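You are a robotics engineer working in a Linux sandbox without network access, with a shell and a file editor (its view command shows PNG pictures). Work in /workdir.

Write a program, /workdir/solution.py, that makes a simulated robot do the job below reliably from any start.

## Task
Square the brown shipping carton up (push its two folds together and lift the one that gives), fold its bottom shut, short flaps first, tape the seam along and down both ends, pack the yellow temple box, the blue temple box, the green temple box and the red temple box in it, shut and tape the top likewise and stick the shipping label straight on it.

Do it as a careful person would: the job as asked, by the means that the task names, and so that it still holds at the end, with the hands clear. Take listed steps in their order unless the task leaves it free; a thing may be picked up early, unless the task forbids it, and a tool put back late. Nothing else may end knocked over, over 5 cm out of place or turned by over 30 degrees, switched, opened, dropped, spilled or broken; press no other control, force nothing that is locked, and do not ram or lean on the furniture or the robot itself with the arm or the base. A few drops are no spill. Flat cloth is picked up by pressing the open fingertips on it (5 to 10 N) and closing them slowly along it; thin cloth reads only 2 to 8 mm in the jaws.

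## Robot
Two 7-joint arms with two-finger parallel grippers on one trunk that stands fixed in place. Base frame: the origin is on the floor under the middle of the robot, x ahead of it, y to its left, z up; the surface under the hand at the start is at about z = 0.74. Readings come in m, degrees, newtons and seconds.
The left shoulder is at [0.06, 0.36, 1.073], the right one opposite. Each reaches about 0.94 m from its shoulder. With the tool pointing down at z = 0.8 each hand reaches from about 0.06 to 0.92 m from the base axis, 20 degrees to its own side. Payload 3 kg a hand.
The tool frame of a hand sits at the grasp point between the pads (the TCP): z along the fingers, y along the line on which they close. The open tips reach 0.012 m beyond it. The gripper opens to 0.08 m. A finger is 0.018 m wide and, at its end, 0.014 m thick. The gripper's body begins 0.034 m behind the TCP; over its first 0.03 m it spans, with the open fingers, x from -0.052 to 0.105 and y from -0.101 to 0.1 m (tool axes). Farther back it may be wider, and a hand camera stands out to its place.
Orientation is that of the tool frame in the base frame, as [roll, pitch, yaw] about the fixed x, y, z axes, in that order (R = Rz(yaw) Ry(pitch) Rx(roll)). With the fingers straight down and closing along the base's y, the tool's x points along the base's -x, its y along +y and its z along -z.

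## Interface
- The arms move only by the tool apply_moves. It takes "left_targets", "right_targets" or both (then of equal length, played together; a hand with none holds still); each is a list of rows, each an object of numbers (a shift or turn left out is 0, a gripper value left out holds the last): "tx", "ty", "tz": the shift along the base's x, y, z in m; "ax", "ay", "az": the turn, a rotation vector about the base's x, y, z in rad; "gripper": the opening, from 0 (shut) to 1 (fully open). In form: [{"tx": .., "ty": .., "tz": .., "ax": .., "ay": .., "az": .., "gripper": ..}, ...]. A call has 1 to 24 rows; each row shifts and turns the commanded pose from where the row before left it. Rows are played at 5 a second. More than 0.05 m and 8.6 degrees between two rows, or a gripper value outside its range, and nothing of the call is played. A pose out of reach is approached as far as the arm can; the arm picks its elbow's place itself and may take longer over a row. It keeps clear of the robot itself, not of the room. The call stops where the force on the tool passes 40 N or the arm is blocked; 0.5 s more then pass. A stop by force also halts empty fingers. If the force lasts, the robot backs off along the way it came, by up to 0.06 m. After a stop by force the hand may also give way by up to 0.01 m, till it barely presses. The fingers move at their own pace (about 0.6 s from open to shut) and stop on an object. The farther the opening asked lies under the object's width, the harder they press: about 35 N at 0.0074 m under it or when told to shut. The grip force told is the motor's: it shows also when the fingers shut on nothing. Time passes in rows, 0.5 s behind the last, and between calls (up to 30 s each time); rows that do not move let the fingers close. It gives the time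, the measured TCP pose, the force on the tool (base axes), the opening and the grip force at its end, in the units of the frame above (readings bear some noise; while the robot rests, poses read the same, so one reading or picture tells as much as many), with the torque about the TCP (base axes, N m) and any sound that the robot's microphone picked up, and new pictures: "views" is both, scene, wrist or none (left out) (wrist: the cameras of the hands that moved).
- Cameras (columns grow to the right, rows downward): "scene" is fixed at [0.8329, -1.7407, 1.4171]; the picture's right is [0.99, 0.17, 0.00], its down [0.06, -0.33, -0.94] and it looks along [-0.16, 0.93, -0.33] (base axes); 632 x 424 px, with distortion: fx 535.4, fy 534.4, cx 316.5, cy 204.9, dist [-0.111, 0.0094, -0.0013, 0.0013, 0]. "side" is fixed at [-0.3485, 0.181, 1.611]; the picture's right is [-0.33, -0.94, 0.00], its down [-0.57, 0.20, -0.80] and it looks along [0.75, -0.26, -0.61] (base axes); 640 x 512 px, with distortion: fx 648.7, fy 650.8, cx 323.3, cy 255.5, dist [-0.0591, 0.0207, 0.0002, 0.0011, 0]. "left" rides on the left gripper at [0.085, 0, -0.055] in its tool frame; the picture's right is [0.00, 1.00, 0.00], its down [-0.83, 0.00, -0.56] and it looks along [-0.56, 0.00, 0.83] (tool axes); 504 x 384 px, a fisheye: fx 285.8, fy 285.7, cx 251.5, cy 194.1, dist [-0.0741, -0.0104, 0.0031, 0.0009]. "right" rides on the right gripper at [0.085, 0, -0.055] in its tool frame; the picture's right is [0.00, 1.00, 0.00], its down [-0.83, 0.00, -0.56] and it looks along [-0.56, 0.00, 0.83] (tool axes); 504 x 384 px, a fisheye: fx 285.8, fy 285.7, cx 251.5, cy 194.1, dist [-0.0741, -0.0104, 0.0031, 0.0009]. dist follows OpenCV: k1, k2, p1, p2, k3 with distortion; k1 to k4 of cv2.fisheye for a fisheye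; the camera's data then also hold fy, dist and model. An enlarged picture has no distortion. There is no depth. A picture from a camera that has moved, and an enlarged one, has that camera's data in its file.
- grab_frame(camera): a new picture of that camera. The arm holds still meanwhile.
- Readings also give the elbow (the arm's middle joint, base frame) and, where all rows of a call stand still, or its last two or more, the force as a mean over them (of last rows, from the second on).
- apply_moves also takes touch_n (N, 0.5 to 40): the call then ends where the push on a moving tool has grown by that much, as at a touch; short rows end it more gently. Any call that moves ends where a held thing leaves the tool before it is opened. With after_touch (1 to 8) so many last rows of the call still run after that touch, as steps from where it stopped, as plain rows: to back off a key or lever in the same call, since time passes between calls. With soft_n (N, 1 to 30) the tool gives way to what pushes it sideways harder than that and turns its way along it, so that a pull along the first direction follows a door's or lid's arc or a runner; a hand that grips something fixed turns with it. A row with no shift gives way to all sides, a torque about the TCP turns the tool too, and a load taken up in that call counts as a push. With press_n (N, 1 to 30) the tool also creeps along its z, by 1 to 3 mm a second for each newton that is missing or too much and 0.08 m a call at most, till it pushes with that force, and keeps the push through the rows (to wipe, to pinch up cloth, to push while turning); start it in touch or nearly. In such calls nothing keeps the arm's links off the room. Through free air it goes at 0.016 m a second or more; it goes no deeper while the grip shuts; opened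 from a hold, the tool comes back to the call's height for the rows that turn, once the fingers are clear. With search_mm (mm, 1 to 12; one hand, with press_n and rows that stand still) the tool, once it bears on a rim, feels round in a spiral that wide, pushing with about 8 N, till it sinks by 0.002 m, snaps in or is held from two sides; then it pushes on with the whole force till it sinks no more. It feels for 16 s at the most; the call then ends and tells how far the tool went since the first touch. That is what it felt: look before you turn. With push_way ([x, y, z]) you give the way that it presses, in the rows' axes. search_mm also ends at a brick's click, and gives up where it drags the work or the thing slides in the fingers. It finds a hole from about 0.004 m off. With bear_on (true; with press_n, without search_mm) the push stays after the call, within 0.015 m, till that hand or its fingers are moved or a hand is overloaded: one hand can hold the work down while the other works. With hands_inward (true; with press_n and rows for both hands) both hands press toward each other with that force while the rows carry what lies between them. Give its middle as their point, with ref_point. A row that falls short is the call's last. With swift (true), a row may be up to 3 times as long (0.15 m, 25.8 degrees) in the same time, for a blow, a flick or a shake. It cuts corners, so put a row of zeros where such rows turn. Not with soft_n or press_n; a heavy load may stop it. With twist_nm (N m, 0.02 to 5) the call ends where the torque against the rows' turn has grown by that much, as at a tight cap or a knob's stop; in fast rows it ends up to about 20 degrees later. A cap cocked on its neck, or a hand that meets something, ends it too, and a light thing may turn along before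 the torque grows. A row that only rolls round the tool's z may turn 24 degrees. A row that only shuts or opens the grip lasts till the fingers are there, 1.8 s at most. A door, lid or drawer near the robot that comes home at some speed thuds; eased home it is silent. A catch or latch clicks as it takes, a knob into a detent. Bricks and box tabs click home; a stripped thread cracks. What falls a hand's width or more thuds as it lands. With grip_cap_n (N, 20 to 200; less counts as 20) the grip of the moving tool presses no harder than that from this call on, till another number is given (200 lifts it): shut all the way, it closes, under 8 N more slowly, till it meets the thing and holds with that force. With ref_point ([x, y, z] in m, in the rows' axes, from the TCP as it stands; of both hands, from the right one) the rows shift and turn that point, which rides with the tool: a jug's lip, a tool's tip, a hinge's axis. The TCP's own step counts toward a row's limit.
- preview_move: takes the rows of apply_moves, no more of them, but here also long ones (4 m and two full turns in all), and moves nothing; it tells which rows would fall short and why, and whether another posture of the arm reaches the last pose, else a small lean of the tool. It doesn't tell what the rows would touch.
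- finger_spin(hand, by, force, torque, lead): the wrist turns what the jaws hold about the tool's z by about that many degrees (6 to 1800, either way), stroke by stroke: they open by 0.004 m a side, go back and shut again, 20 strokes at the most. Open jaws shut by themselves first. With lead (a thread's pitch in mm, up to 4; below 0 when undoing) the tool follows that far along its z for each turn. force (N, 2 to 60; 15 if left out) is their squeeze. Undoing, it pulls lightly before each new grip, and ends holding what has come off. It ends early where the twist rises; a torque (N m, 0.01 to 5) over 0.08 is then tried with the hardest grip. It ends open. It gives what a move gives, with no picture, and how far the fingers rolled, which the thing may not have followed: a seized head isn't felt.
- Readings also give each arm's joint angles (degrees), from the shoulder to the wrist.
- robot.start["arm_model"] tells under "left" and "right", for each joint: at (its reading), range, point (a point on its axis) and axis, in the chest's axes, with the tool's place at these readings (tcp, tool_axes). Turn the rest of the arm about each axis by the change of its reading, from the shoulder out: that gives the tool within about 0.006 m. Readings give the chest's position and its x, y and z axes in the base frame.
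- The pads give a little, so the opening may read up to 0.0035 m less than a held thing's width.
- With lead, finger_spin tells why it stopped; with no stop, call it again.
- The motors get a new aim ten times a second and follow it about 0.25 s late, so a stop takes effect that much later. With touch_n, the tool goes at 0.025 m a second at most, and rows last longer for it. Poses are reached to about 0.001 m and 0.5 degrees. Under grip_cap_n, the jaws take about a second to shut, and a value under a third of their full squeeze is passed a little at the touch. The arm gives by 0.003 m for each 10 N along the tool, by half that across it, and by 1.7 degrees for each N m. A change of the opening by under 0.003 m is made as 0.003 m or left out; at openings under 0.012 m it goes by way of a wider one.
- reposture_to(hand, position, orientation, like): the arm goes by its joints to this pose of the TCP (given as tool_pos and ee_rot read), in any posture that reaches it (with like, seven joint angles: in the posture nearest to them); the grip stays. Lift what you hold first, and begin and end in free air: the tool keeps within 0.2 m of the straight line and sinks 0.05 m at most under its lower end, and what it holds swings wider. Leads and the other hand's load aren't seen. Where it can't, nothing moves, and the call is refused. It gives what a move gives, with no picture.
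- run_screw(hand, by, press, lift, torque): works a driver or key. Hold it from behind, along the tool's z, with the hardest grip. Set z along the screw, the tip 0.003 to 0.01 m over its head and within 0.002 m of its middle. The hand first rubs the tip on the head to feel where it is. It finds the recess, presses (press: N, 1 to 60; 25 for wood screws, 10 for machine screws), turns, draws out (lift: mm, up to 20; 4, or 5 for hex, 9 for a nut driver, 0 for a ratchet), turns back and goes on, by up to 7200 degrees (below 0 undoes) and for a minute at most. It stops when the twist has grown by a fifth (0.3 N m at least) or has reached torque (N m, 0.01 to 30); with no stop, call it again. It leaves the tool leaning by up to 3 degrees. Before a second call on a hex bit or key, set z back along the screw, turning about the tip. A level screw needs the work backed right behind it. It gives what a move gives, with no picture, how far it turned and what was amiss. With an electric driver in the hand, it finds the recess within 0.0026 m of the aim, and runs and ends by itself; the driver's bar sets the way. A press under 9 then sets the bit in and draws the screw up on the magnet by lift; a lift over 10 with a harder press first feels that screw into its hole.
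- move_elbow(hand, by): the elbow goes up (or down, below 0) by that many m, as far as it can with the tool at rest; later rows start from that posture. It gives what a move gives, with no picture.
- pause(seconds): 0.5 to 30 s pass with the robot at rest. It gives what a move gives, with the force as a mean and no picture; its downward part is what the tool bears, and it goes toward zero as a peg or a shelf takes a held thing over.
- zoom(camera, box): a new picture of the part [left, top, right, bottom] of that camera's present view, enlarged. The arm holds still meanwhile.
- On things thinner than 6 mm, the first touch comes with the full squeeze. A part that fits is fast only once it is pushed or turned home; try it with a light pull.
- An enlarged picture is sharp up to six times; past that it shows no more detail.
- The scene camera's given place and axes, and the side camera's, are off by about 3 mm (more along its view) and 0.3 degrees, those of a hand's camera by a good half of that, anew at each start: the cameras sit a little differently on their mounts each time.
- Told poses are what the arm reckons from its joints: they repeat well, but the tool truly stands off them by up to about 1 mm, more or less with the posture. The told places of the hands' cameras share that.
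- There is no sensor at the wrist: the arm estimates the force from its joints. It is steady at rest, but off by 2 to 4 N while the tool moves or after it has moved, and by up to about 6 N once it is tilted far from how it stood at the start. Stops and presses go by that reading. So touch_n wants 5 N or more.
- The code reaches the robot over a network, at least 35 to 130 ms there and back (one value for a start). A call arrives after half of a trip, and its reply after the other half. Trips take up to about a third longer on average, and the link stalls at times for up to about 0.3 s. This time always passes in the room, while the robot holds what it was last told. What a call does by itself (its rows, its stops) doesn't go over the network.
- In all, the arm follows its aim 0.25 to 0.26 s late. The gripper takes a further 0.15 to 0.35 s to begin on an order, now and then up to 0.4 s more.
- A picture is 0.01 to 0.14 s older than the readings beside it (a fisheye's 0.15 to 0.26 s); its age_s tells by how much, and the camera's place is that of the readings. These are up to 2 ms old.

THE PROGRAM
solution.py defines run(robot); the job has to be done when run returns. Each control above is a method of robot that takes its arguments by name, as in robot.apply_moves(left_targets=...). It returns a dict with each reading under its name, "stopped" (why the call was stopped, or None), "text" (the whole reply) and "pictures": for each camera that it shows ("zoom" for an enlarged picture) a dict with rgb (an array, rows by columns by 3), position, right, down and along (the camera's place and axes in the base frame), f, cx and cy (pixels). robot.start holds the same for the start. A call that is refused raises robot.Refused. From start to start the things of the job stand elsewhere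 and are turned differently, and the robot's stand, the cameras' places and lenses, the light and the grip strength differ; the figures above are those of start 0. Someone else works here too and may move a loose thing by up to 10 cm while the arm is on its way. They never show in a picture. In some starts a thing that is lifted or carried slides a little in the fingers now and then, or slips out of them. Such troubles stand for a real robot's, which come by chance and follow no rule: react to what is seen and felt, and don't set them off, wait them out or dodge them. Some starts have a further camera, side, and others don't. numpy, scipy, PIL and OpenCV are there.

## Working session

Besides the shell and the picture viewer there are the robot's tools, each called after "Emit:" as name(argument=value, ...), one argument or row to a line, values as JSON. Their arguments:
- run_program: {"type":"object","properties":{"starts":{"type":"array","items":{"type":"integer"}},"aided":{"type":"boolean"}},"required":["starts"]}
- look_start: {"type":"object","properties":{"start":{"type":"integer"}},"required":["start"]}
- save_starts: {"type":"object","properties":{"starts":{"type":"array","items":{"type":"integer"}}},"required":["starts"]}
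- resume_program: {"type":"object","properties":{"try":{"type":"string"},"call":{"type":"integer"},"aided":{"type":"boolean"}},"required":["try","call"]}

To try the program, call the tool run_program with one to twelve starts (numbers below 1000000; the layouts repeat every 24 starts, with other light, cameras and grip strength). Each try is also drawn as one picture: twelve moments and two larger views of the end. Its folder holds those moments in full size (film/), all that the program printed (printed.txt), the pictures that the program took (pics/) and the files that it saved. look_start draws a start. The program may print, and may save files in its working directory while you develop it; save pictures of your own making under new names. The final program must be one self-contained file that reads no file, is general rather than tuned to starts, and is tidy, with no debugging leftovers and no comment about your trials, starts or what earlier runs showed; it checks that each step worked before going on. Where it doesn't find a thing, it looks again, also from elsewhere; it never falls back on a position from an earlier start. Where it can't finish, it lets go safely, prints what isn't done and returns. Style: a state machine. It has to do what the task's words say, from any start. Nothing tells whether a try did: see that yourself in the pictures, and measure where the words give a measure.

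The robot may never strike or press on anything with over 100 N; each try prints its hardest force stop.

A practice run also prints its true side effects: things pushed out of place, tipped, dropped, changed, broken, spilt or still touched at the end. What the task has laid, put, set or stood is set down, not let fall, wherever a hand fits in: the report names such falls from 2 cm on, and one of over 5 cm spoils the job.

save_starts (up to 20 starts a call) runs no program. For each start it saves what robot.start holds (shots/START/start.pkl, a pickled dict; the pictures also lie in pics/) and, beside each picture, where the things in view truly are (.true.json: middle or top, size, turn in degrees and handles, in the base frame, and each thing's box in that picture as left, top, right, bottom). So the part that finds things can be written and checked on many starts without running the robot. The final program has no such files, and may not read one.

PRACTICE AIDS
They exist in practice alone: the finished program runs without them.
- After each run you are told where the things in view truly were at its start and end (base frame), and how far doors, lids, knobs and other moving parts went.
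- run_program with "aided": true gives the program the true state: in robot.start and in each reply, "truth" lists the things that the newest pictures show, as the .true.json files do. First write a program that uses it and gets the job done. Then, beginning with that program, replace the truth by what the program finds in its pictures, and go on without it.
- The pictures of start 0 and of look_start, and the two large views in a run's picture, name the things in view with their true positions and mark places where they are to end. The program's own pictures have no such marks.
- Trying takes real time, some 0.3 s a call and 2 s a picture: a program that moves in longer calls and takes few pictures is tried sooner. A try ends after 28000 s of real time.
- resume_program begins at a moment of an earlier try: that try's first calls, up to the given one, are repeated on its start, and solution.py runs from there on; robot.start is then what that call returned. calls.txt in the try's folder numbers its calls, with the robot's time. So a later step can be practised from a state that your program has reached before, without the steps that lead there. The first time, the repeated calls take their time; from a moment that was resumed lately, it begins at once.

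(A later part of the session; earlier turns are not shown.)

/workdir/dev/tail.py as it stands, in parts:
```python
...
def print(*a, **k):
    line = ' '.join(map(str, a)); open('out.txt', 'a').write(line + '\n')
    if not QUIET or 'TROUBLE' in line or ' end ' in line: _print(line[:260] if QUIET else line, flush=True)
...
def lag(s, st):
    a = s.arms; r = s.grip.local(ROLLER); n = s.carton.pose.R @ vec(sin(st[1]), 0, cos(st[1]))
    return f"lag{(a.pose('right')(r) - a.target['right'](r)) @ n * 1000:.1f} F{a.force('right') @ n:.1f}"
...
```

Emit:
run_program(
  starts=[4,5,7,3,8,20],
  aided=true,
)

```text
start 4: the program ran to its end; ended at 1133 s after 554 calls; force stops 0; side effects: none; picture: runs/079_start4/film.png
truly, at the start (base frame, m): brown shipping carton middle [0.63, -0.195, 0.742], turned -51.0 degrees; yellow temple box middle [0.438, -0.14, 0.757], turned 46.0 degrees; brown shipping carton inside top [0.595, -0.223, 0.828], turned -51.0 degrees; blue temple box middle [0.366, -0.04, 0.757], turned 153.0 degrees; green temple box middle [0.527, -0.033, 0.757], turned 39.0 degrees; red temple box middle [0.476, 0.018, 0.757], turned -125.0 degrees; shipping label middle [0.616, 0.08, 0.815], turned -42.0 degrees; brown shipping carton front bottom flap middle [0.556, -0.254, 0.742], turned to 0.0 degrees (shut 90.0, open 0.0); brown shipping carton left bottom flap middle [0.538, -0.224, 0.749], turned to 0.0 degrees (shut 90.0, open 0.0); brown shipping carton back bottom flap middle [0.663, -0.386, 0.752], turned to 0.0 degrees (shut 90.0, open 0.0); brown shipping carton right bottom flap middle [0.688, -0.411, 0.745], turned to -0.0 degrees (shut 90.0, open 0.0); label feeder middle [0.633, 0.099, 0.777], turned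 -42.0 degrees; brown shipping carton left wall middle [0.608, -0.168, 0.749], turned to 2.0 degrees (shut 90.0, open 0.0); brown shipping carton back wall middle [0.736, -0.328, 0.752], turned to 178.0 degrees (shut 90.0, open 0.0); brown shipping carton right wall middle [0.758, -0.355, 0.745], turned to 2.0 degrees (shut 90.0, open 0.0); brown shipping carton left top flap middle [0.678, -0.111, 0.749], turned to 0.0 degrees (shut 90.0, open 0.0)
truly, at the end (base frame, m): brown shipping carton middle [0.665, -0.211, 0.792], turned -61.0 degrees; yellow temple box middle [0.558, -0.166, 0.764], turned 31.0 degrees; brown shipping carton inside top [0.589, -0.253, 0.748], turned -61.0 degrees; blue temple box middle [0.647, -0.333, 0.764], turned 28.0 degrees; green temple box middle [0.628, -0.296, 0.764], turned 28.0 degrees; red temple box middle [0.599, -0.237, 0.762], turned -151.0 degrees; shipping label middle [0.634, -0.248, 0.845], turned 29.0 degrees; brown shipping carton right top flap middle [0.627, -0.326, 0.839], turned to 89.8 degrees (shut 90.0, open 0.0); brown shipping carton back top flap middle [0.554, -0.28, 0.843], turned to 90.0 degrees (shut 90.0, open 0.0); brown shipping carton back wall middle [0.516, -0.301, 0.792], turned to 92.2 degrees (shut 90.0, open 0.0); brown shipping carton right wall middle [0.649, -0.363, 0.792], turned to 87.8 degrees (shut 90.0, open 0.0); brown shipping carton front top flap middle [0.627, -0.232, 0.843], turned to 90.1 degrees (shut 90.0, open 0.0); brown shipping carton left top flap middle [0.554, -0.186, 0.839], turned to 89.8 degrees (shut 90.0, open 0.0); brown shipping carton right bottom flap middle [0.627, -0.326, 0.745], turned to 89.7 degrees (shut 90.0, open 0.0); brown shipping carton back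 bottom flap middle [0.554, -0.28, 0.742], turned to 90.0 degrees (shut 90.0, open 0.0)
truly, parts that move: brown shipping carton front bottom flap turns from 90 (shut) to 0 (open) degrees: 0 at the start, -1.5 to 90.3 on the way, 90 at the end; brown shipping carton left bottom flap turns from 90 (shut) to 0 (open) degrees: 0 at the start, -0.9 to 129.8 on the way, 89.7 at the end; brown shipping carton back bottom flap turns from 90 (shut) to 0 (open) degrees: 0 at the start, -5.1 to 90.3 on the way, 90 at the end; brown shipping carton right bottom flap turns from 90 (shut) to 0 (open) degrees: -0 at the start, -0 to 131.2 on the way, 89.7 at the end; brown shipping carton left wall turns from 90 (shut) to 0 (open) degrees: 2 at the start, 2 to 132.3 on the way, 87.8 at the end; brown shipping carton back wall turns from 90 (shut) to 0 (open) degrees: 178 at the start, 47.7 to 178 on the way, 92.2 at the end; brown shipping carton right wall turns from 90 (shut) to 0 (open) degrees: 2 at the start, 2 to 132.3 on the way, 87.8 at the end; brown shipping carton left top flap turns from 90 (shut) to 0 (open) degrees: 0 at the start, -0.5 to 129.4 on the way, 89.8 at the end
209 TROUBLE place_box stopped in row 8 (right hand): the held thing left the tool; the commanded pose is now the measured one ['place_box:1579', 'move:656']
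554 end None real=1210 [] {'take_gun': 2, 'pick_box': 6, 'shift_box': 1}

start 5: the program ran to its end; ended at 1080 s after 498 calls; force stops 1, the hardest at 40 N; side effects: none; picture: runs/079_start5/film.png
truly, at the start (base frame, m): brown shipping carton middle [0.602, -0.241, 0.742], turned -36.0 degrees; yellow temple box middle [0.492, -0.093, 0.757], turned 49.0 degrees; brown shipping carton inside top [0.576, -0.277, 0.828], turned -36.0 degrees; blue temple box middle [0.384, -0.05, 0.757], turned 55.0 degrees; green temple box middle [0.571, 0.023, 0.757], turned -160.0 degrees; red temple box middle [0.501, 0.105, 0.757], turned -163.0 degrees; shipping label middle [0.656, 0.141, 0.815], turned -48.0 degrees; label feeder middle [0.676, 0.158, 0.777], turned -48.0 degrees; brown shipping carton left bottom flap middle [0.521, -0.294, 0.749], turned to 0.0 degrees (shut 90.0, open 0.0); brown shipping carton front bottom flap middle [0.547, -0.317, 0.742], turned to 0.0 degrees (shut 90.0, open 0.0); brown shipping carton left wall middle [0.573, -0.221, 0.749], turned to 2.0 degrees (shut 90.0, open 0.0); brown shipping carton left top flap middle [0.626, -0.148, 0.749], turned to 0.0 degrees (shut 90.0, open 0.0); brown shipping carton back bottom flap middle [0.685, -0.416, 0.752], turned to 0.0 degrees (shut 90.0, open 0.0); brown shipping carton front top flap middle [0.656, -0.165, 0.742], turned to 0.0 degrees (shut 90.0, open 0.0); brown shipping carton back wall middle [0.74, -0.34, 0.752], turned to 178.0 degrees (shut 90.0, open 0.0); brown shipping carton right bottom flap middle [0.716, -0.433, 0.745], turned to -0.0 degrees (shut 90.0, open 0.0)
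truly, at the end (base frame, m): brown shipping carton middle [0.697, -0.183, 0.792], turned -60.0 degrees; yellow temple box middle [0.587, -0.138, 0.764], turned 34.0 degrees; brown shipping carton inside top [0.621, -0.226, 0.748], turned -60.0 degrees; blue temple box middle [0.684, -0.304, 0.764], turned 29.0 degrees; green temple box middle [0.664, -0.267, 0.764], turned -151.0 degrees; red temple box middle [0.631, -0.21, 0.762], turned -150.0 degrees; shipping label middle [0.671, -0.226, 0.845], turned 30.0 degrees; brown shipping carton back top flap middle [0.587, -0.253, 0.843], turned to 90.0 degrees (shut 90.0, open 0.0); brown shipping carton right top flap middle [0.661, -0.298, 0.839], turned to 89.9 degrees (shut 90.0, open 0.0); brown shipping carton back wall middle [0.549, -0.274, 0.792], turned to 92.1 degrees (shut 90.0, open 0.0); brown shipping carton right wall middle [0.683, -0.334, 0.792], turned to 87.9 degrees (shut 90.0, open 0.0); brown shipping carton front top flap middle [0.659, -0.204, 0.843], turned to 90.1 degrees (shut 90.0, open 0.0)
truly, parts that move: brown shipping carton left bottom flap turns from 90 (shut) to 0 (open) degrees: 0 at the start, 0 to 129 on the way, 89.7 at the end; brown shipping carton front bottom flap turns from 90 (shut) to 0 (open) degrees: 0 at the start, -1.5 to 90.3 on the way, 90 at the end; brown shipping carton left wall turns from 90 (shut) to 0 (open) degrees: 2 at the start, 2 to 131.6 on the way, 87.9 at the end; brown shipping carton left top flap turns from 90 (shut) to 0 (open) degrees: 0 at the start, -0.6 to 131.8 on the way, 89.9 at the end; brown shipping carton back bottom flap turns from 90 (shut) to 0 (open) degrees: 0 at the start, -5.3 to 90.3 on the way, 90 at the end; brown shipping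 carton front top flap turns from 90 (shut) to 0 (open) degrees: 0 at the start, -3.9 to 90.3 on the way, 90.1 at the end; brown shipping carton back wall turns from 90 (shut) to 0 (open) degrees: 178 at the start, 48.4 to 178 on the way, 92.1 at the end; brown shipping carton right bottom flap turns from 90 (shut) to 0 (open) degrees: -0 at the start, -0 to 131.4 on the way, 89.7 at the end
341 TROUBLE fold_long_flaps stopped in row 8 (right hand): the force on the tool passed its limit at 40 N (the readings are from after the stop); the commande ['fold_long_flaps:1015', 'move:656']
498 end None real=1164 [] {'take_gun': 2, 'pick_box': 4}

start 7: the program ran to its end; ended at 1069 s after 522 calls; force stops 0; side effects: none; picture: runs/079_start7/film.png
truly, at the start (base frame, m): brown shipping carton middle [0.645, -0.168, 0.742], turned -45.0 degrees; yellow temple box middle [0.457, -0.094, 0.757], turned 47.0 degrees; brown shipping carton inside top [0.613, -0.2, 0.828], turned -45.0 degrees; blue temple box middle [0.4, -0.018, 0.757], turned -88.0 degrees; green temple box middle [0.564, 0.012, 0.757], turned 46.0 degrees; red temple box middle [0.507, 0.068, 0.757], turned 43.0 degrees; shipping label middle [0.634, 0.139, 0.815], turned -45.0 degrees; label feeder middle [0.653, 0.158, 0.777], turned -45.0 degrees; brown shipping carton left bottom flap middle [0.556, -0.207, 0.749], turned to 0.0 degrees (shut 90.0, open 0.0); brown shipping carton front bottom flap middle [0.578, -0.235, 0.742], turned to 0.0 degrees (shut 90.0, open 0.0); brown shipping carton left wall middle [0.62, -0.144, 0.749], turned to 2.0 degrees (shut 90.0, open 0.0); brown shipping carton back bottom flap middle [0.699, -0.355, 0.752], turned to 0.0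 degrees (shut 90.0, open 0.0); brown shipping carton right bottom flap middle [0.726, -0.377, 0.745], turned to -0.0 degrees (shut 90.0, open 0.0); brown shipping carton left top flap middle [0.684, -0.08, 0.749], turned to 0.0 degrees (shut 90.0, open 0.0); brown shipping carton back wall middle [0.765, -0.289, 0.752], turned to 178.0 degrees (shut 90.0, open 0.0); brown shipping carton front top flap middle [0.711, -0.102, 0.742], turned to 0.0 degrees (shut 90.0, open 0.0)
truly, at the end (base frame, m): brown shipping carton middle [0.7, -0.181, 0.792], turned -61.0 degrees; yellow temple box middle [0.588, -0.139, 0.764], turned 36.0 degrees; brown shipping carton inside top [0.624, -0.223, 0.748], turned -61.0 degrees; blue temple box middle [0.686, -0.3, 0.764], turned -152.0 degrees; green temple box middle [0.663, -0.265, 0.764], turned -152.0 degrees; red temple box middle [0.633, -0.207, 0.762], turned 30.0 degrees; shipping label middle [0.669, -0.216, 0.845], turned 29.0 degrees; brown shipping carton right top flap middle [0.663, -0.295, 0.839], turned to 89.8 degrees (shut 90.0, open 0.0); brown shipping carton back top flap middle [0.589, -0.25, 0.843], turned to 89.9 degrees (shut 90.0, open 0.0); brown shipping carton back wall middle [0.551, -0.271, 0.792], turned to 92.2 degrees (shut 90.0, open 0.0); brown shipping carton right wall middle [0.685, -0.332, 0.792], turned to 87.8 degrees (shut 90.0, open 0.0); brown shipping carton front top flap middle [0.662, -0.202, 0.843], turned to 90.1 degrees (shut 90.0, open 0.0)
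truly, parts that move: brown shipping carton left bottom flap turns from 90 (shut) to 0 (open) degrees: 0 at the start, -1.3 to 130.8 on the way, 89.7 at the end; brown shipping carton front bottom flap turns from 90 (shut) to 0 (open) degrees: 0 at the start, -1.5 to 90.3 on the way, 90 at the end; brown shipping carton left wall turns from 90 (shut) to 0 (open) degrees: 2 at the start, 2 to 132.8 on the way, 87.8 at the end; brown shipping carton back bottom flap turns from 90 (shut) to 0 (open) degrees: 0 at the start, -5 to 90.3 on the way, 90 at the end; brown shipping carton right bottom flap turns from 90 (shut) to 0 (open) degrees: -0 at the start, -0.2 to 130.9 on the way, 89.7 at the end; brown shipping carton left top flap turns from 90 (shut) to 0 (open) degrees: 0 at the start, -0.7 to 133.5 on the way, 89.8 at the end; brown shipping carton back wall turns from 90 (shut) to 0 (open) degrees: 178 at the start, 47.2 to 178 on the way, 92.2 at the end; brown shipping carton front top flap turns from 90 (shut) to 0 (open) degrees: 0 at the start, -3.6 to 90.3 on the way, 90.1 at the end
233 TROUBLE pick_box stopped in row 4 (right hand): the held thing left the tool; the commanded pose is now the measured one ['pick_box:1498', 'move:656']
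271 TROUBLE pick_box stopped in row 4 (right hand): the held thing left the tool; the commanded pose is now the measured one ['pick_box:1498', 'move:656']
522 end None real=1157 [] {'take_gun': 2, 'pick_box': 6}

start 3: the program ran to its end; ended at 1078 s after 522 calls; force stops 0; side effects: none; picture: runs/079_start3/film.png
truly, at the start (base frame, m): brown shipping carton middle [0.645, -0.168, 0.742], turned -45.0 degrees; yellow temple box middle [0.457, -0.094, 0.757], turned 47.0 degrees; brown shipping carton inside top [0.613, -0.2, 0.828], turned -45.0 degrees; blue temple box middle [0.401, -0.038, 0.757], turned 43.0 degrees; green temple box middle [0.564, 0.012, 0.757], turned 46.0 degrees; red temple box middle [0.507, 0.068, 0.757], turned 43.0 degrees; shipping label middle [0.634, 0.139, 0.815], turned -45.0 degrees; label feeder middle [0.653, 0.158, 0.777], turned -45.0 degrees; brown shipping carton left bottom flap middle [0.556, -0.207, 0.749], turned to 0.0 degrees (shut 90.0, open 0.0); brown shipping carton front bottom flap middle [0.578, -0.235, 0.742], turned to 0.0 degrees (shut 90.0, open 0.0); brown shipping carton left wall middle [0.62, -0.144, 0.749], turned to 2.0 degrees (shut 90.0, open 0.0); brown shipping carton back bottom flap middle [0.699, -0.355, 0.752], turned to 0.0 degrees (shut 90.0, open 0.0); brown shipping carton left top flap middle [0.684, -0.08, 0.749], turned to 0.0 degrees (shut 90.0, open 0.0); brown shipping carton front top flap middle [0.711, -0.102, 0.742], turned to 0.0 degrees (shut 90.0, open 0.0); brown shipping carton right bottom flap middle [0.726, -0.377, 0.745], turned to -0.0 degrees (shut 90.0, open 0.0); brown shipping carton back wall middle [0.765, -0.289, 0.752],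 turned to 178.0 degrees (shut 90.0, open 0.0)
truly, at the end (base frame, m): brown shipping carton middle [0.699, -0.181, 0.792], turned -61.0 degrees; yellow temple box middle [0.588, -0.134, 0.764], turned 32.0 degrees; brown shipping carton inside top [0.623, -0.223, 0.748], turned -61.0 degrees; blue temple box middle [0.681, -0.3, 0.764], turned 27.0 degrees; green temple box middle [0.612, -0.169, 0.764], turned 33.0 degrees; red temple box middle [0.645, -0.228, 0.762], turned 29.0 degrees; shipping label middle [0.669, -0.221, 0.845], turned 29.0 degrees; brown shipping carton right top flap middle [0.661, -0.295, 0.839], turned to 89.9 degrees (shut 90.0, open 0.0); brown shipping carton back top flap middle [0.587, -0.249, 0.843], turned to 89.9 degrees (shut 90.0, open 0.0); brown shipping carton back wall middle [0.55, -0.27, 0.792], turned to 91.8 degrees (shut 90.0, open 0.0); brown shipping carton right wall middle [0.683, -0.332, 0.792], turned to 88.2 degrees (shut 90.0, open 0.0); brown shipping carton front top flap middle [0.661, -0.202, 0.843], turned to 90.1 degrees (shut 90.0, open 0.0)
truly, parts that move: brown shipping carton left bottom flap turns from 90 (shut) to 0 (open) degrees: 0 at the start, -0.2 to 131.3 on the way, 89.7 at the end; brown shipping carton front bottom flap turns from 90 (shut) to 0 (open) degrees: 0 at the start, -1.5 to 90.3 on the way, 90 at the end; brown shipping carton left wall turns from 90 (shut) to 0 (open) degrees: 2 at the start, 2 to 131.8 on the way, 88.2 at the end; brown shipping carton back bottom flap turns from 90 (shut) to 0 (open) degrees: 0 at the start, -5.1 to 90.3 on the way, 90 at the end; brown shipping carton left top flap turns from 90 (shut) to 0 (open) degrees: 0 at the start, -0.7 to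 131.5 on the way, 89.9 at the end; brown shipping carton front top flap turns from 90 (shut) to 0 (open) degrees: 0 at the start, -4.8 to 90.3 on the way, 90.1 at the end; brown shipping carton right bottom flap turns from 90 (shut) to 0 (open) degrees: -0 at the start, -0.5 to 130.8 on the way, 89.7 at the end; brown shipping carton back wall turns from 90 (shut) to 0 (open) degrees: 178 at the start, 48.2 to 178 on the way, 91.8 at the end
260 TROUBLE pick_box the green box keeps moving ['pick_box:1493']
522 end None real=1120 [] {'take_gun': 2, 'pick_box': 5}

start 8: the program ran to its end; ended at 1055 s after 505 calls; force stops 0; side effects: none; picture: runs/079_start8/film.png
truly, at the start (base frame, m): brown shipping carton middle [0.645, -0.239, 0.742], turned -45.0 degrees; yellow temple box middle [0.457, -0.165, 0.757], turned 47.0 degrees; brown shipping carton inside top [0.613, -0.271, 0.828], turned -45.0 degrees; blue temple box middle [0.378, -0.091, 0.757], turned 20.0 degrees; green temple box middle [0.564, -0.059, 0.757], turned 46.0 degrees; red temple box middle [0.507, -0.002, 0.757], turned 43.0 degrees; shipping label middle [0.634, 0.069, 0.815], turned -45.0 degrees; label feeder middle [0.653, 0.087, 0.777], turned -45.0 degrees; brown shipping carton left bottom flap middle [0.556, -0.278, 0.749], turned to 0.0 degrees (shut 90.0, open 0.0); brown shipping carton front bottom flap middle [0.579, -0.305, 0.742], turned to 0.0 degrees (shut 90.0, open 0.0); brown shipping carton left wall middle [0.62, -0.214, 0.749], turned to 2.0 degrees (shut 90.0, open 0.0); brown shipping carton back bottom flap middle [0.699, -0.425, 0.752], turned to 0.0 degrees (shut 90.0, open 0.0); brown shipping carton left top flap middle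 [0.684, -0.151, 0.749], turned to 0.0 degrees (shut 90.0, open 0.0); brown shipping carton right bottom flap middle [0.726, -0.448, 0.745], turned to -0.0 degrees (shut 90.0, open 0.0); brown shipping carton back wall middle [0.765, -0.359, 0.752], turned to 178.0 degrees (shut 90.0, open 0.0); carton leaflet middle [0.902, -0.116, 0.888], turned -45.0 degrees
truly, at the end (base frame, m): brown shipping carton middle [0.667, -0.214, 0.792], turned -62.0 degrees; yellow temple box middle [0.556, -0.165, 0.764], turned 30.0 degrees; brown shipping carton inside top [0.591, -0.255, 0.748], turned -62.0 degrees; blue temple box middle [0.649, -0.329, 0.764], turned 28.0 degrees; green temple box middle [0.58, -0.2, 0.764], turned 31.0 degrees; red temple box middle [0.611, -0.26, 0.762], turned 29.0 degrees; shipping label middle [0.638, -0.251, 0.845], turned 29.0 degrees; brown shipping carton right top flap middle [0.628, -0.328, 0.839], turned to 89.9 degrees (shut 90.0, open 0.0); brown shipping carton back top flap middle [0.555, -0.282, 0.843], turned to 90.0 degrees (shut 90.0, open 0.0); brown shipping carton back wall middle [0.517, -0.302, 0.792], turned to 92.2 degrees (shut 90.0, open 0.0); brown shipping carton right wall middle [0.65, -0.366, 0.792], turned to 87.8 degrees (shut 90.0, open 0.0); brown shipping carton front top flap middle [0.629, -0.235, 0.843], turned to 90.2 degrees (shut 90.0, open 0.0); brown shipping carton left top flap middle [0.556, -0.188, 0.839], turned to 89.9 degrees (shut 90.0, open 0.0); brown shipping carton right bottom flap middle [0.628, -0.328, 0.745], turned to 89.7 degrees (shut 90.0, open 0.0); brown shipping carton back bottom flap middle [0.555, -0.282, 0.742], turned to 90.0 degrees (shut 90.0, open 0.0)
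truly, parts that move: brown shipping carton left bottom flap turns from 90 (shut) to 0 (open) degrees: 0 at the start, 0 to 127.9 on the way, 89.7 at the end; brown shipping carton front bottom flap turns from 90 (shut) to 0 (open) degrees: 0 at the start, -1.5 to 90.3 on the way, 90 at the end; brown shipping carton left wall turns from 90 (shut) to 0 (open) degrees: 2 at the start, 2 to 132.5 on the way, 87.8 at the end; brown shipping carton back bottom flap turns from 90 (shut) to 0 (open) degrees: 0 at the start, -5.1 to 90.3 on the way, 90 at the end; brown shipping carton left top flap turns from 90 (shut) to 0 (open) degrees: 0 at the start, -0.8 to 131.4 on the way, 89.9 at the end; brown shipping carton right bottom flap turns from 90 (shut) to 0 (open) degrees: -0 at the start, -0.7 to 134.5 on the way, 89.7 at the end; brown shipping carton back wall turns from 90 (shut) to 0 (open) degrees: 178 at the start, 47.5 to 178 on the way, 92.2 at the end; brown shipping carton right wall turns from 90 (shut) to 0 (open) degrees: 2 at the start, 2 to 132.5 on the way, 87.8 at the end
317 TROUBLE fold_short_flaps a pose is out of reach ['fold_short_flaps:976', 'fly:668']
327 TROUBLE fold_short_flaps the hand does not pass between the long flaps ['fold_short_flaps:980', 'require:723']
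505 end None real=1152 [] {'take_gun': 2, 'pick_box': 4}

start 20: the program ran to its end; ended at 206 s after 94 calls; force stops 0; side effects: none; picture: runs/079_start20/film.png
truly, at the start (base frame, m): brown shipping carton middle [0.624, -0.3, 0.742], turned -30.0 degrees; yellow temple box middle [0.453, -0.145, 0.757], turned -146.0 degrees; brown shipping carton inside top [0.602, -0.339, 0.828], turned -30.0 degrees; blue temple box middle [0.495, 0.017, 0.757], turned 143.0 degrees; green temple box middle [0.58, -0.048, 0.757], turned 44.0 degrees; red temple box middle [0.378, -0.081, 0.757], turned -138.0 degrees; shipping label middle [0.618, 0.087, 0.815], turned -30.0 degrees; brown shipping carton left bottom flap middle [0.549, -0.361, 0.749], turned to 0.0 degrees (shut 90.0, open 0.0); brown shipping carton front bottom flap middle [0.578, -0.382, 0.742], turned to 0.0 degrees (shut 90.0, open 0.0); brown shipping carton left wall middle [0.594, -0.283, 0.749], turned to 2.0 degrees (shut 90.0, open 0.0); label feeder middle [0.63, 0.11, 0.777], turned -30.0 degrees; brown shipping carton left top flap middle [0.639, -0.205, 0.749], turned to 0.0 degrees (shut 90.0, open 0.0); brown shipping carton front top flap middle [0.671, -0.219, 0.742], turned to 0.0 degrees (shut 90.0, open 0.0)
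truly, at the end (base frame, m): brown shipping carton middle [0.602, -0.37, 0.876], turned -30.0 degrees; yellow temple box middle [0.453, -0.145, 0.757], turned -146.0 degrees; brown shipping carton inside top [0.645, -0.295, 0.921], turned -30.0 degrees; blue temple box middle [0.495, 0.017, 0.757], turned 143.0 degrees; green temple box middle [0.58, -0.048, 0.757], turned 44.0 degrees; red temple box middle [0.378, -0.081, 0.757], turned -138.0 degrees; shipping label middle [0.618, 0.087, 0.815], turned -30.0 degrees; brown shipping carton front bottom flap middle [0.602, -0.37, 0.97], turned to 0.1 degrees (shut 90.0, open 0.0); brown shipping carton left bottom flap middle [0.582, -0.29, 0.966], turned to 0.0 degrees (shut 90.0, open 0.0); brown shipping carton left wall middle [0.582, -0.29, 0.876], turned to 41.2 degrees (shut 90.0, open 0.0); brown shipping carton right bottom flap middle [0.791, -0.413, 0.966], turned to -0.0 degrees (shut 90.0, open 0.0); brown shipping carton back bottom flap middle [0.771, -0.333, 0.97], turned to -0.0 degrees (shut 90.0, open 0.0); brown shipping carton front top flap middle [0.603, -0.37, 0.783], turned to 1.2 degrees (shut 90.0, open 0.0); brown shipping carton right wall middle [0.791, -0.413, 0.876], turned to 41.2 degrees (shut 90.0, open 0.0); brown shipping carton back wall middle [0.771, -0.333, 0.876], turned to 138.8 degrees (shut 90.0, open 0.0); brown shipping carton left top flap middle [0.582, -0.29, 0.787], turned to -0.6 degrees (shut 90.0, open 0.0)
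truly, parts that move: brown shipping carton left bottom flap turns from 90 (shut) to 0 (open) degrees: 0 at the start, 0 to 0 on the way, 0 at the end; brown shipping carton front bottom flap turns from 90 (shut) to 0 (open) degrees: 0 at the start, 0 to 0.1 on the way, 0.1 at the end; brown shipping carton left wall turns from 90 (shut) to 0 (open) degrees: 2 at the start, 2 to 85.6 on the way, 41.2 at the end; brown shipping carton left top flap turns from 90 (shut) to 0 (open) degrees: 0 at the start, -0.6 to 0 on the way, -0.6 at the end; brown shipping carton front top flap turns from 90 (shut) to 0 (open) degrees: 0 at the start, 0 to 1.2 on the way, 1.2 at the end; brown shipping carton right wall turns from 90 (shut) to 0 (open) degrees: 2 at the start, 2 to 85.6 on the way, 41.2 at the end; brown shipping carton right bottom flap turns from 90 (shut) to 0 (open) degrees: -0 at the start, -0 to -0 on the way, -0 at the end; brown shipping carton back wall turns from 90 (shut) to 0 (open) degrees: 178 at the start, 94.4 to 178 on the way, 138.8 at the end
39 TROUBLE square a pose is out of reach ['square:941', 'move:656']
52 TROUBLE square a pose is out of reach ['square:941', 'move:656']
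65 TROUBLE square a pose is out of reach ['square:941', 'move:656']
78 TROUBLE square a pose is out of reach ['square:941', 'move:656']
91 TROUBLE square a pose is out of reach ['square:941', 'move:656']
94 end None real=206 ['square the carton', 'fold its bottom', 'tape its bottom', 'pack the boxes', 'fold its top', 'tape its top', 'put the tape gun back', 'stick the label on straight'] {}
```

```bash
cd /workdir; sed -n '36,39p' runs/079_start20/log.txt | cut -c1-420; grep -m1 ' see d' runs/079_start20/out.txt; echo; sed -n '309,310p;316,317p;323,327p' runs/079_start8/log.txt | cut -c1-380;  grep -B3 -A3 'TROUBLE' runs/079_start8/out.txt | grep 'see\|F\[' | cut -c1-200; echo; sed -n '335,343p' runs/079_start5/log.txt | cut -c1-230; grep -B4 -A12 'TROUBLE' runs/079_start5/out.txt | grep 'see\|F\[' | cut -c1-200;  grep -B5 -A4 'TROUBLE' runs/079_start3/out.txt | cut -c1-160
```

```text
36 apply_moves t=69.4 l[390 31 1099] F[0 -0 -0] w0.0 q[35 -15 9 131 3 64 -3]    | Lw41  cart[-62 31] -0.3
37 grab_frame t=None     | Lw41  cart[-62 31] -0.3
38 apply_moves t=76.1 l[488 -260 1101] F[0 1 -0] w34.0 q[49 40 17 57 -22 82 -88] r[736 -432 1080] F[1 1 -0] w33.0 q[-42 22 42 96 -14 58 -9]   left hand out of reach, approached as far as the arm can: row 17 (row 17: the arm would meet the other arm; short by 0.017 m and 5.0 degrees) | Lw41  cart[-62 31] -0.3
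39 apply_moves t=77.9 l[529 -291 1047] F[-0 0 1] w34.0 q[52 54 15 43 -29 80 -102] r[731 -426 1041] F[0 1 -0] w33.0 q[-42 23 40 101 -15 52 -8]   left hand out of reach, approached as far as the arm can: row 6 (row 6: the arm would meet the other arm; short by 0.005 m and 1.0 degrees) | Lw41  cart[-62 31] -0.3
  35 see d[-2 -11] y-29.7 sh41 fl[0 -0 0 2] s0.72 err[2 2] -0.3 Lw41 

309 apply_moves t=631.9 l[670 -204 826] F[-4 8 2] w79.9 q[36 61 8 69 60 27 -93] r[714 -478 824] F[1 -5 -0] w0.0 q[-50 51 33 99 49 50 -176]    | Kb90 Fb90 Lb90 Lw88 Rb90  cart[-3 -2] -0.6
310 apply_moves t=632.6 l[671 -204 826] F[-4 8 2] w79.9 q[36 61 8 69 59 27 -93] r[714 -478 824] F[2 -6 -1] w0.0 q[-50 51 33 99 49 50 -176]    | Kb90 Fb90 Lb90 Lw88 Rb90  cart[-3 -1] -0.6
316 grab_frame t=None     | Lb90 Lw88 Rb90  cart[2 1] -1.8
317 apply_moves t=645.7 l[464 -94 1063] F[-1 -0 2] w79.9 q[19 20 36 96 164 -33 -173] r[610 -359 1066] F[-0 1 0] w0.0 q[-50 -6 43 129 44 50 -110]   left hand out of reach, approached as far as the arm can: row 1 (row 1: joint 5, 6 at its end (1 is at the shoulder); short by 0.033 m and 3.0 degrees) | Kb90 Lb90 Lw88 Rb90  cart[-4 -1] 0.3
323 grab_frame t=None     | Kb90 Lb90 Lw88  cart[-4 -1] 0.3
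324 apply_moves t=663.3 l[299 260 1140] F[0 0 0] w79.9 q[22 -57 0 154 0 82 -23] r[680 -356 971] F[0 1 0] w0.0 q[-6 24 9 98 -10 69 -21]    | Kb90 Fb90 Lb90 Lw88 Rb90  cart[-5 -1] -0.1
325 apply_moves t=665.3 r[680 -356 939] F[0 -1 4] w0.0 q[-6 27 9 100 -10 65 -21]    | Kb90 Fb90 Lb90 Lw88 Rb90  cart[-5 -1] -0.1
326 apply_moves t=667.9 r[652 -305 916] F[-4 -4 7] w0.0 q[-3 25 10 107 -10 61 -16]    | Kb90 Fb90 Rb90 Rt42  cart[-5 -1] -0.1
327 apply_moves t=670.3 r[647 -289 893] F[1 -0 4] w0.0 q[-2 26 10 109 -10 56 -14]  stopped in row 10 (right hand): the force on the tool changed by as much as was asked; the commanded pose now lies on the row's line, as far along as the tool got  | Kb90 Fb90 Ft-2 Rb90 Rt63  cart[-5 -1] -0.1
  301 see d[0 0] y-82.4 sh92 fl[0 0 0 -0] s0.78 err[-2 -2] 0.4 Kb90 Lw88 Rb90 
  316 see d[2 2] y-62.3 sh92 fl[1 0 0 0] s0.66 err[-1 -1] 0.3 Lb90 Lw88 Rb90 
  317  Kb90 Lb90 Lw88 Rb90  l[-203 -38 323] F[-0 -1 2] w80 e0 r[98 -32 326] F[-1 0 0] w0 e0
  323 see d[2 -0] y-61.9 sh92 fl[16 1 0 -0] s0.82 err[-2 -1] -0.1 Kb90 Lb90 Lw88 
  327  Kb90 Fb90 Ft-2 Rb90 Rt63  l[-596 -14 400] F[0 0 -0] w80 e1 r[53 33 153] F[1 1 4] w0 e0
  333 see d[-0 1] y-61.7 sh92 fl[-0 31 1 0] s0.85 err[-2 -2] -0.3 Kb90 Lb90 Lw88 Rt31 

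335 apply_moves t=711.5 r[591 -248 890] F[1 0 1] w79.7 q[-42 26 54 127 -32 43 5]    | Kb90 Lb90 Lt68 Lw88 Rb90 Rt70  cart[-6 -1] -0.0
336 apply_moves t=713.2 r[592 -248 850] F[1 -1 4] w79.7 q[-38 31 49 126 -38 40 9]    | Kb90 Fb90 Lt92 Lw88 Rb90 Rt93  cart[-6 -1] -0.0
337 apply_moves t=715.5 l[673 -79 914] F[-0 -0 -2] w0.0 q[43 38 -9 97 109 24 -120]    | Kb90 Fb90 Lt92 Lw88 Rb90 Rt93  cart[-6 -1] -0.0
338 apply_moves t=719.6 l[609 -116 859] F[-2 -2 6] w0.0 q[48 40 -8 99 128 23 -136]    | Kb90 Fb90 Ft90 Lb90 Lt92 Lw88 Rb90 Rt92  cart[-6 -2] 1.0
339 apply_moves t=721.2 r[591 -248 975] F[0 -1 -1] w79.7 q[-54 16 67 125 -19 51 -4]    | Kb90 Fb90 Ft90 Lb90 Lt90 Lw88 Rb90 Rt90  cart[-6 -2] 1.0
340 apply_moves t=723.5 r[561 -299 947] F[-1 0 1] w0.0 q[-65 10 72 134 -15 44 -12]    | Kb90 Fb90 Ft90 Lb90 Lt90 Lw88 Rb90 Rt90  cart[-6 -2] 1.0
341 apply_moves t=725.7 r[584 -286 940] F[0 -0 -1] w10.1 q[-55 18 64 129 -22 46 -5]  stopped in row 8 (right hand): the force on the tool passed its limit at 40 N (the readings are from after the stop); the commanded pose is now t
342 apply_moves t=729.0 l[598 -93 1094] F[2 -0 -1] w0.0 q[48 13 -6 111 84 16 -94] r[584 -286 1110] F[1 0 -1] w0.0 q[-64 -13 68 117 13 68 -31]    | Kb90 Fb90 Ft51 Lb90 Lt89 Lw88 Rt86  cart[-6 -2] 1.0
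343 reposture_to t=731.8 l[300 260 1140] F[-1 1 1] w0.0 q[22 -57 0 154 0 83 -22]    | Kb90 Fb90 Ft51 Lb90 Lt89 Lw88 Rb90 Rt86  cart[-6 -2] 1.0
  323 see d[-1 1] y-60.4 sh91 fl[-2 70 2 3] s0.77 err[-2 -1] -0.6 Kb90 Lb90 Lw88 Rt70 
  333 see d[1 -0] y-61.0 sh91 fl[-1 71 2 72] s0.75 err[-4 -1] -0.0 Kb90 Lb90 Lt68 Lw88 Rt70 
  341  Kb90 Fb90 Ft87 Lb90 Lt90 Lw88 Rt90  l[-107 41 121] F[-1 1 4] w0 e5 r[30 -63 200] F[1 0 -1] w10 e0
  347 see d[0 -3] y-60.4 sh91 fl[0 81 51 84] s0.86 err[-4 1] 0.4 Kb90 Ft51 Lb90 Lt89 Lw88 Rt86 
  361 see d[-1 2] y-60.2 sh92 fl[90 90 90 90] s0.84 err[-2 -1] 0.2 Kb90 Kt90 Fb90 Ft90 Lb90 Lt90 Lw88 Rb90 Rt90 
249 pick_box t=504 real=551
  251 boxes g[1 -2]0 r[-1 -2]0
  254 boxes g[0 -1]0 rN[-2 3]0
  257 boxes g[0 -2]0 r[-1 -1]-0
  260 boxes g[0 -1]0 rN[-2 3]0
260 TROUBLE pick_box the green box keeps moving ['pick_box:1493']
  260  Kb90 Lb90 Lw88  l[-581 -302 400] F[0 -0 -2] w80 e0 r[-295 -83 130] F[1 -2 1] w80 e3
260 recover_packing t=532 real=576
261 check_packing t=534 real=577
  264 see d[0 1] y-81.6 sh92 fl[2 2 2 2] s0.87 err[1 -1] 0.6 Fb90 Lb90 Lw88 
```

```bash
cd /workdir && cat > dev/seq.py <<'E'
import glob,re,sys
for f in sorted(glob.glob(sys.argv[1]+'/log.txt')):
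    seq=''
    for l in open(f):
        for w in re.findall(r'\b(rip|snap|thud|crack)\b',l): seq+=w[0]
    out=open(f.replace('log.txt','out.txt')).read()
    print(f.split('/')[1], re.sub(r'r+',lambda m:str(len(m.group())),seq), 'bare',re.findall(r'bare (\d+)',out), 'cant',re.findall(r'cant(-?[1-9])',out), 'free',re.findall(r'free lag(\S+)',out), re.findall(r'stuck (\[.*?\] \S+)',out)[-1:])
E
python3 dev/seq.py 'runs/079*'
```

```text
079_start20  bare [] cant [] free [] []
079_start3 17s18s1s2s1s bare ['0', '0'] cant ['2'] free ['-0.4', '0.3', '-0.2', '1.1', '0.9'] ['[18 40] 0.1']
079_start4 18st16s1s7s1s bare ['0', '0'] cant ['2'] free ['-0.0', '0.8', '-0.4', '-0.3', '2.6'] ['[15 42] 0.1']
079_start5 18s18s bare ['0', '0'] cant [] free ['0.6', '1.0', '0.5', '-0.2'] ['[22 43] -0.0']
079_start7 18s18s1s2s1s bare ['0', '0'] cant ['2'] free ['-0.1', '1.1', '0.6', '0.8', '0.8'] ['[14 43] -0.1']
079_start8 17s17s bare ['0', '0'] cant [] free ['-0.1', '1.1', '0.3', '-1.4'] ['[15 44] 0.7']
```

```bash
cd /workdir; ls; wc -l src/*; cat build.sh
```

```text
__pycache__
build.sh
dev
hist
pics
runs
shots
solution.py
src
start0
  134 src/10_geometry.py
  155 src/20_models.py
  297 src/30_vision.py
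  117 src/40_arms.py
  334 src/50_job.py
  302 src/60_tape.py
  321 src/70_pack.py
  105 src/80_label.py
  108 src/90_run.py
 1873 total
#!/bin/bash
# build.sh [resume_try call] ; env STOP, START ; FINAL=1 for the clean file
cd /workdir; cat src/[1-9]*.py > solution.py
if [ -z "$FINAL" ]; then
  cat dev/tail.py >> solution.py
  R=""; if [ -n "$1" ]; then R=$(ls /workdir/runs/$1*/st_$(printf %03d $2)_*.pkl | tail -1); fi
  echo "RESUME='$R'; STOP='$STOP'; START='$START'; QUIET=bool('$Q')" >> solution.py; echo "resume=$R"
  [ -f dev/exp.py ] && cat dev/exp.py >> solution.py
fi
python3 -m py_compile solution.py && wc -l solution.py
```

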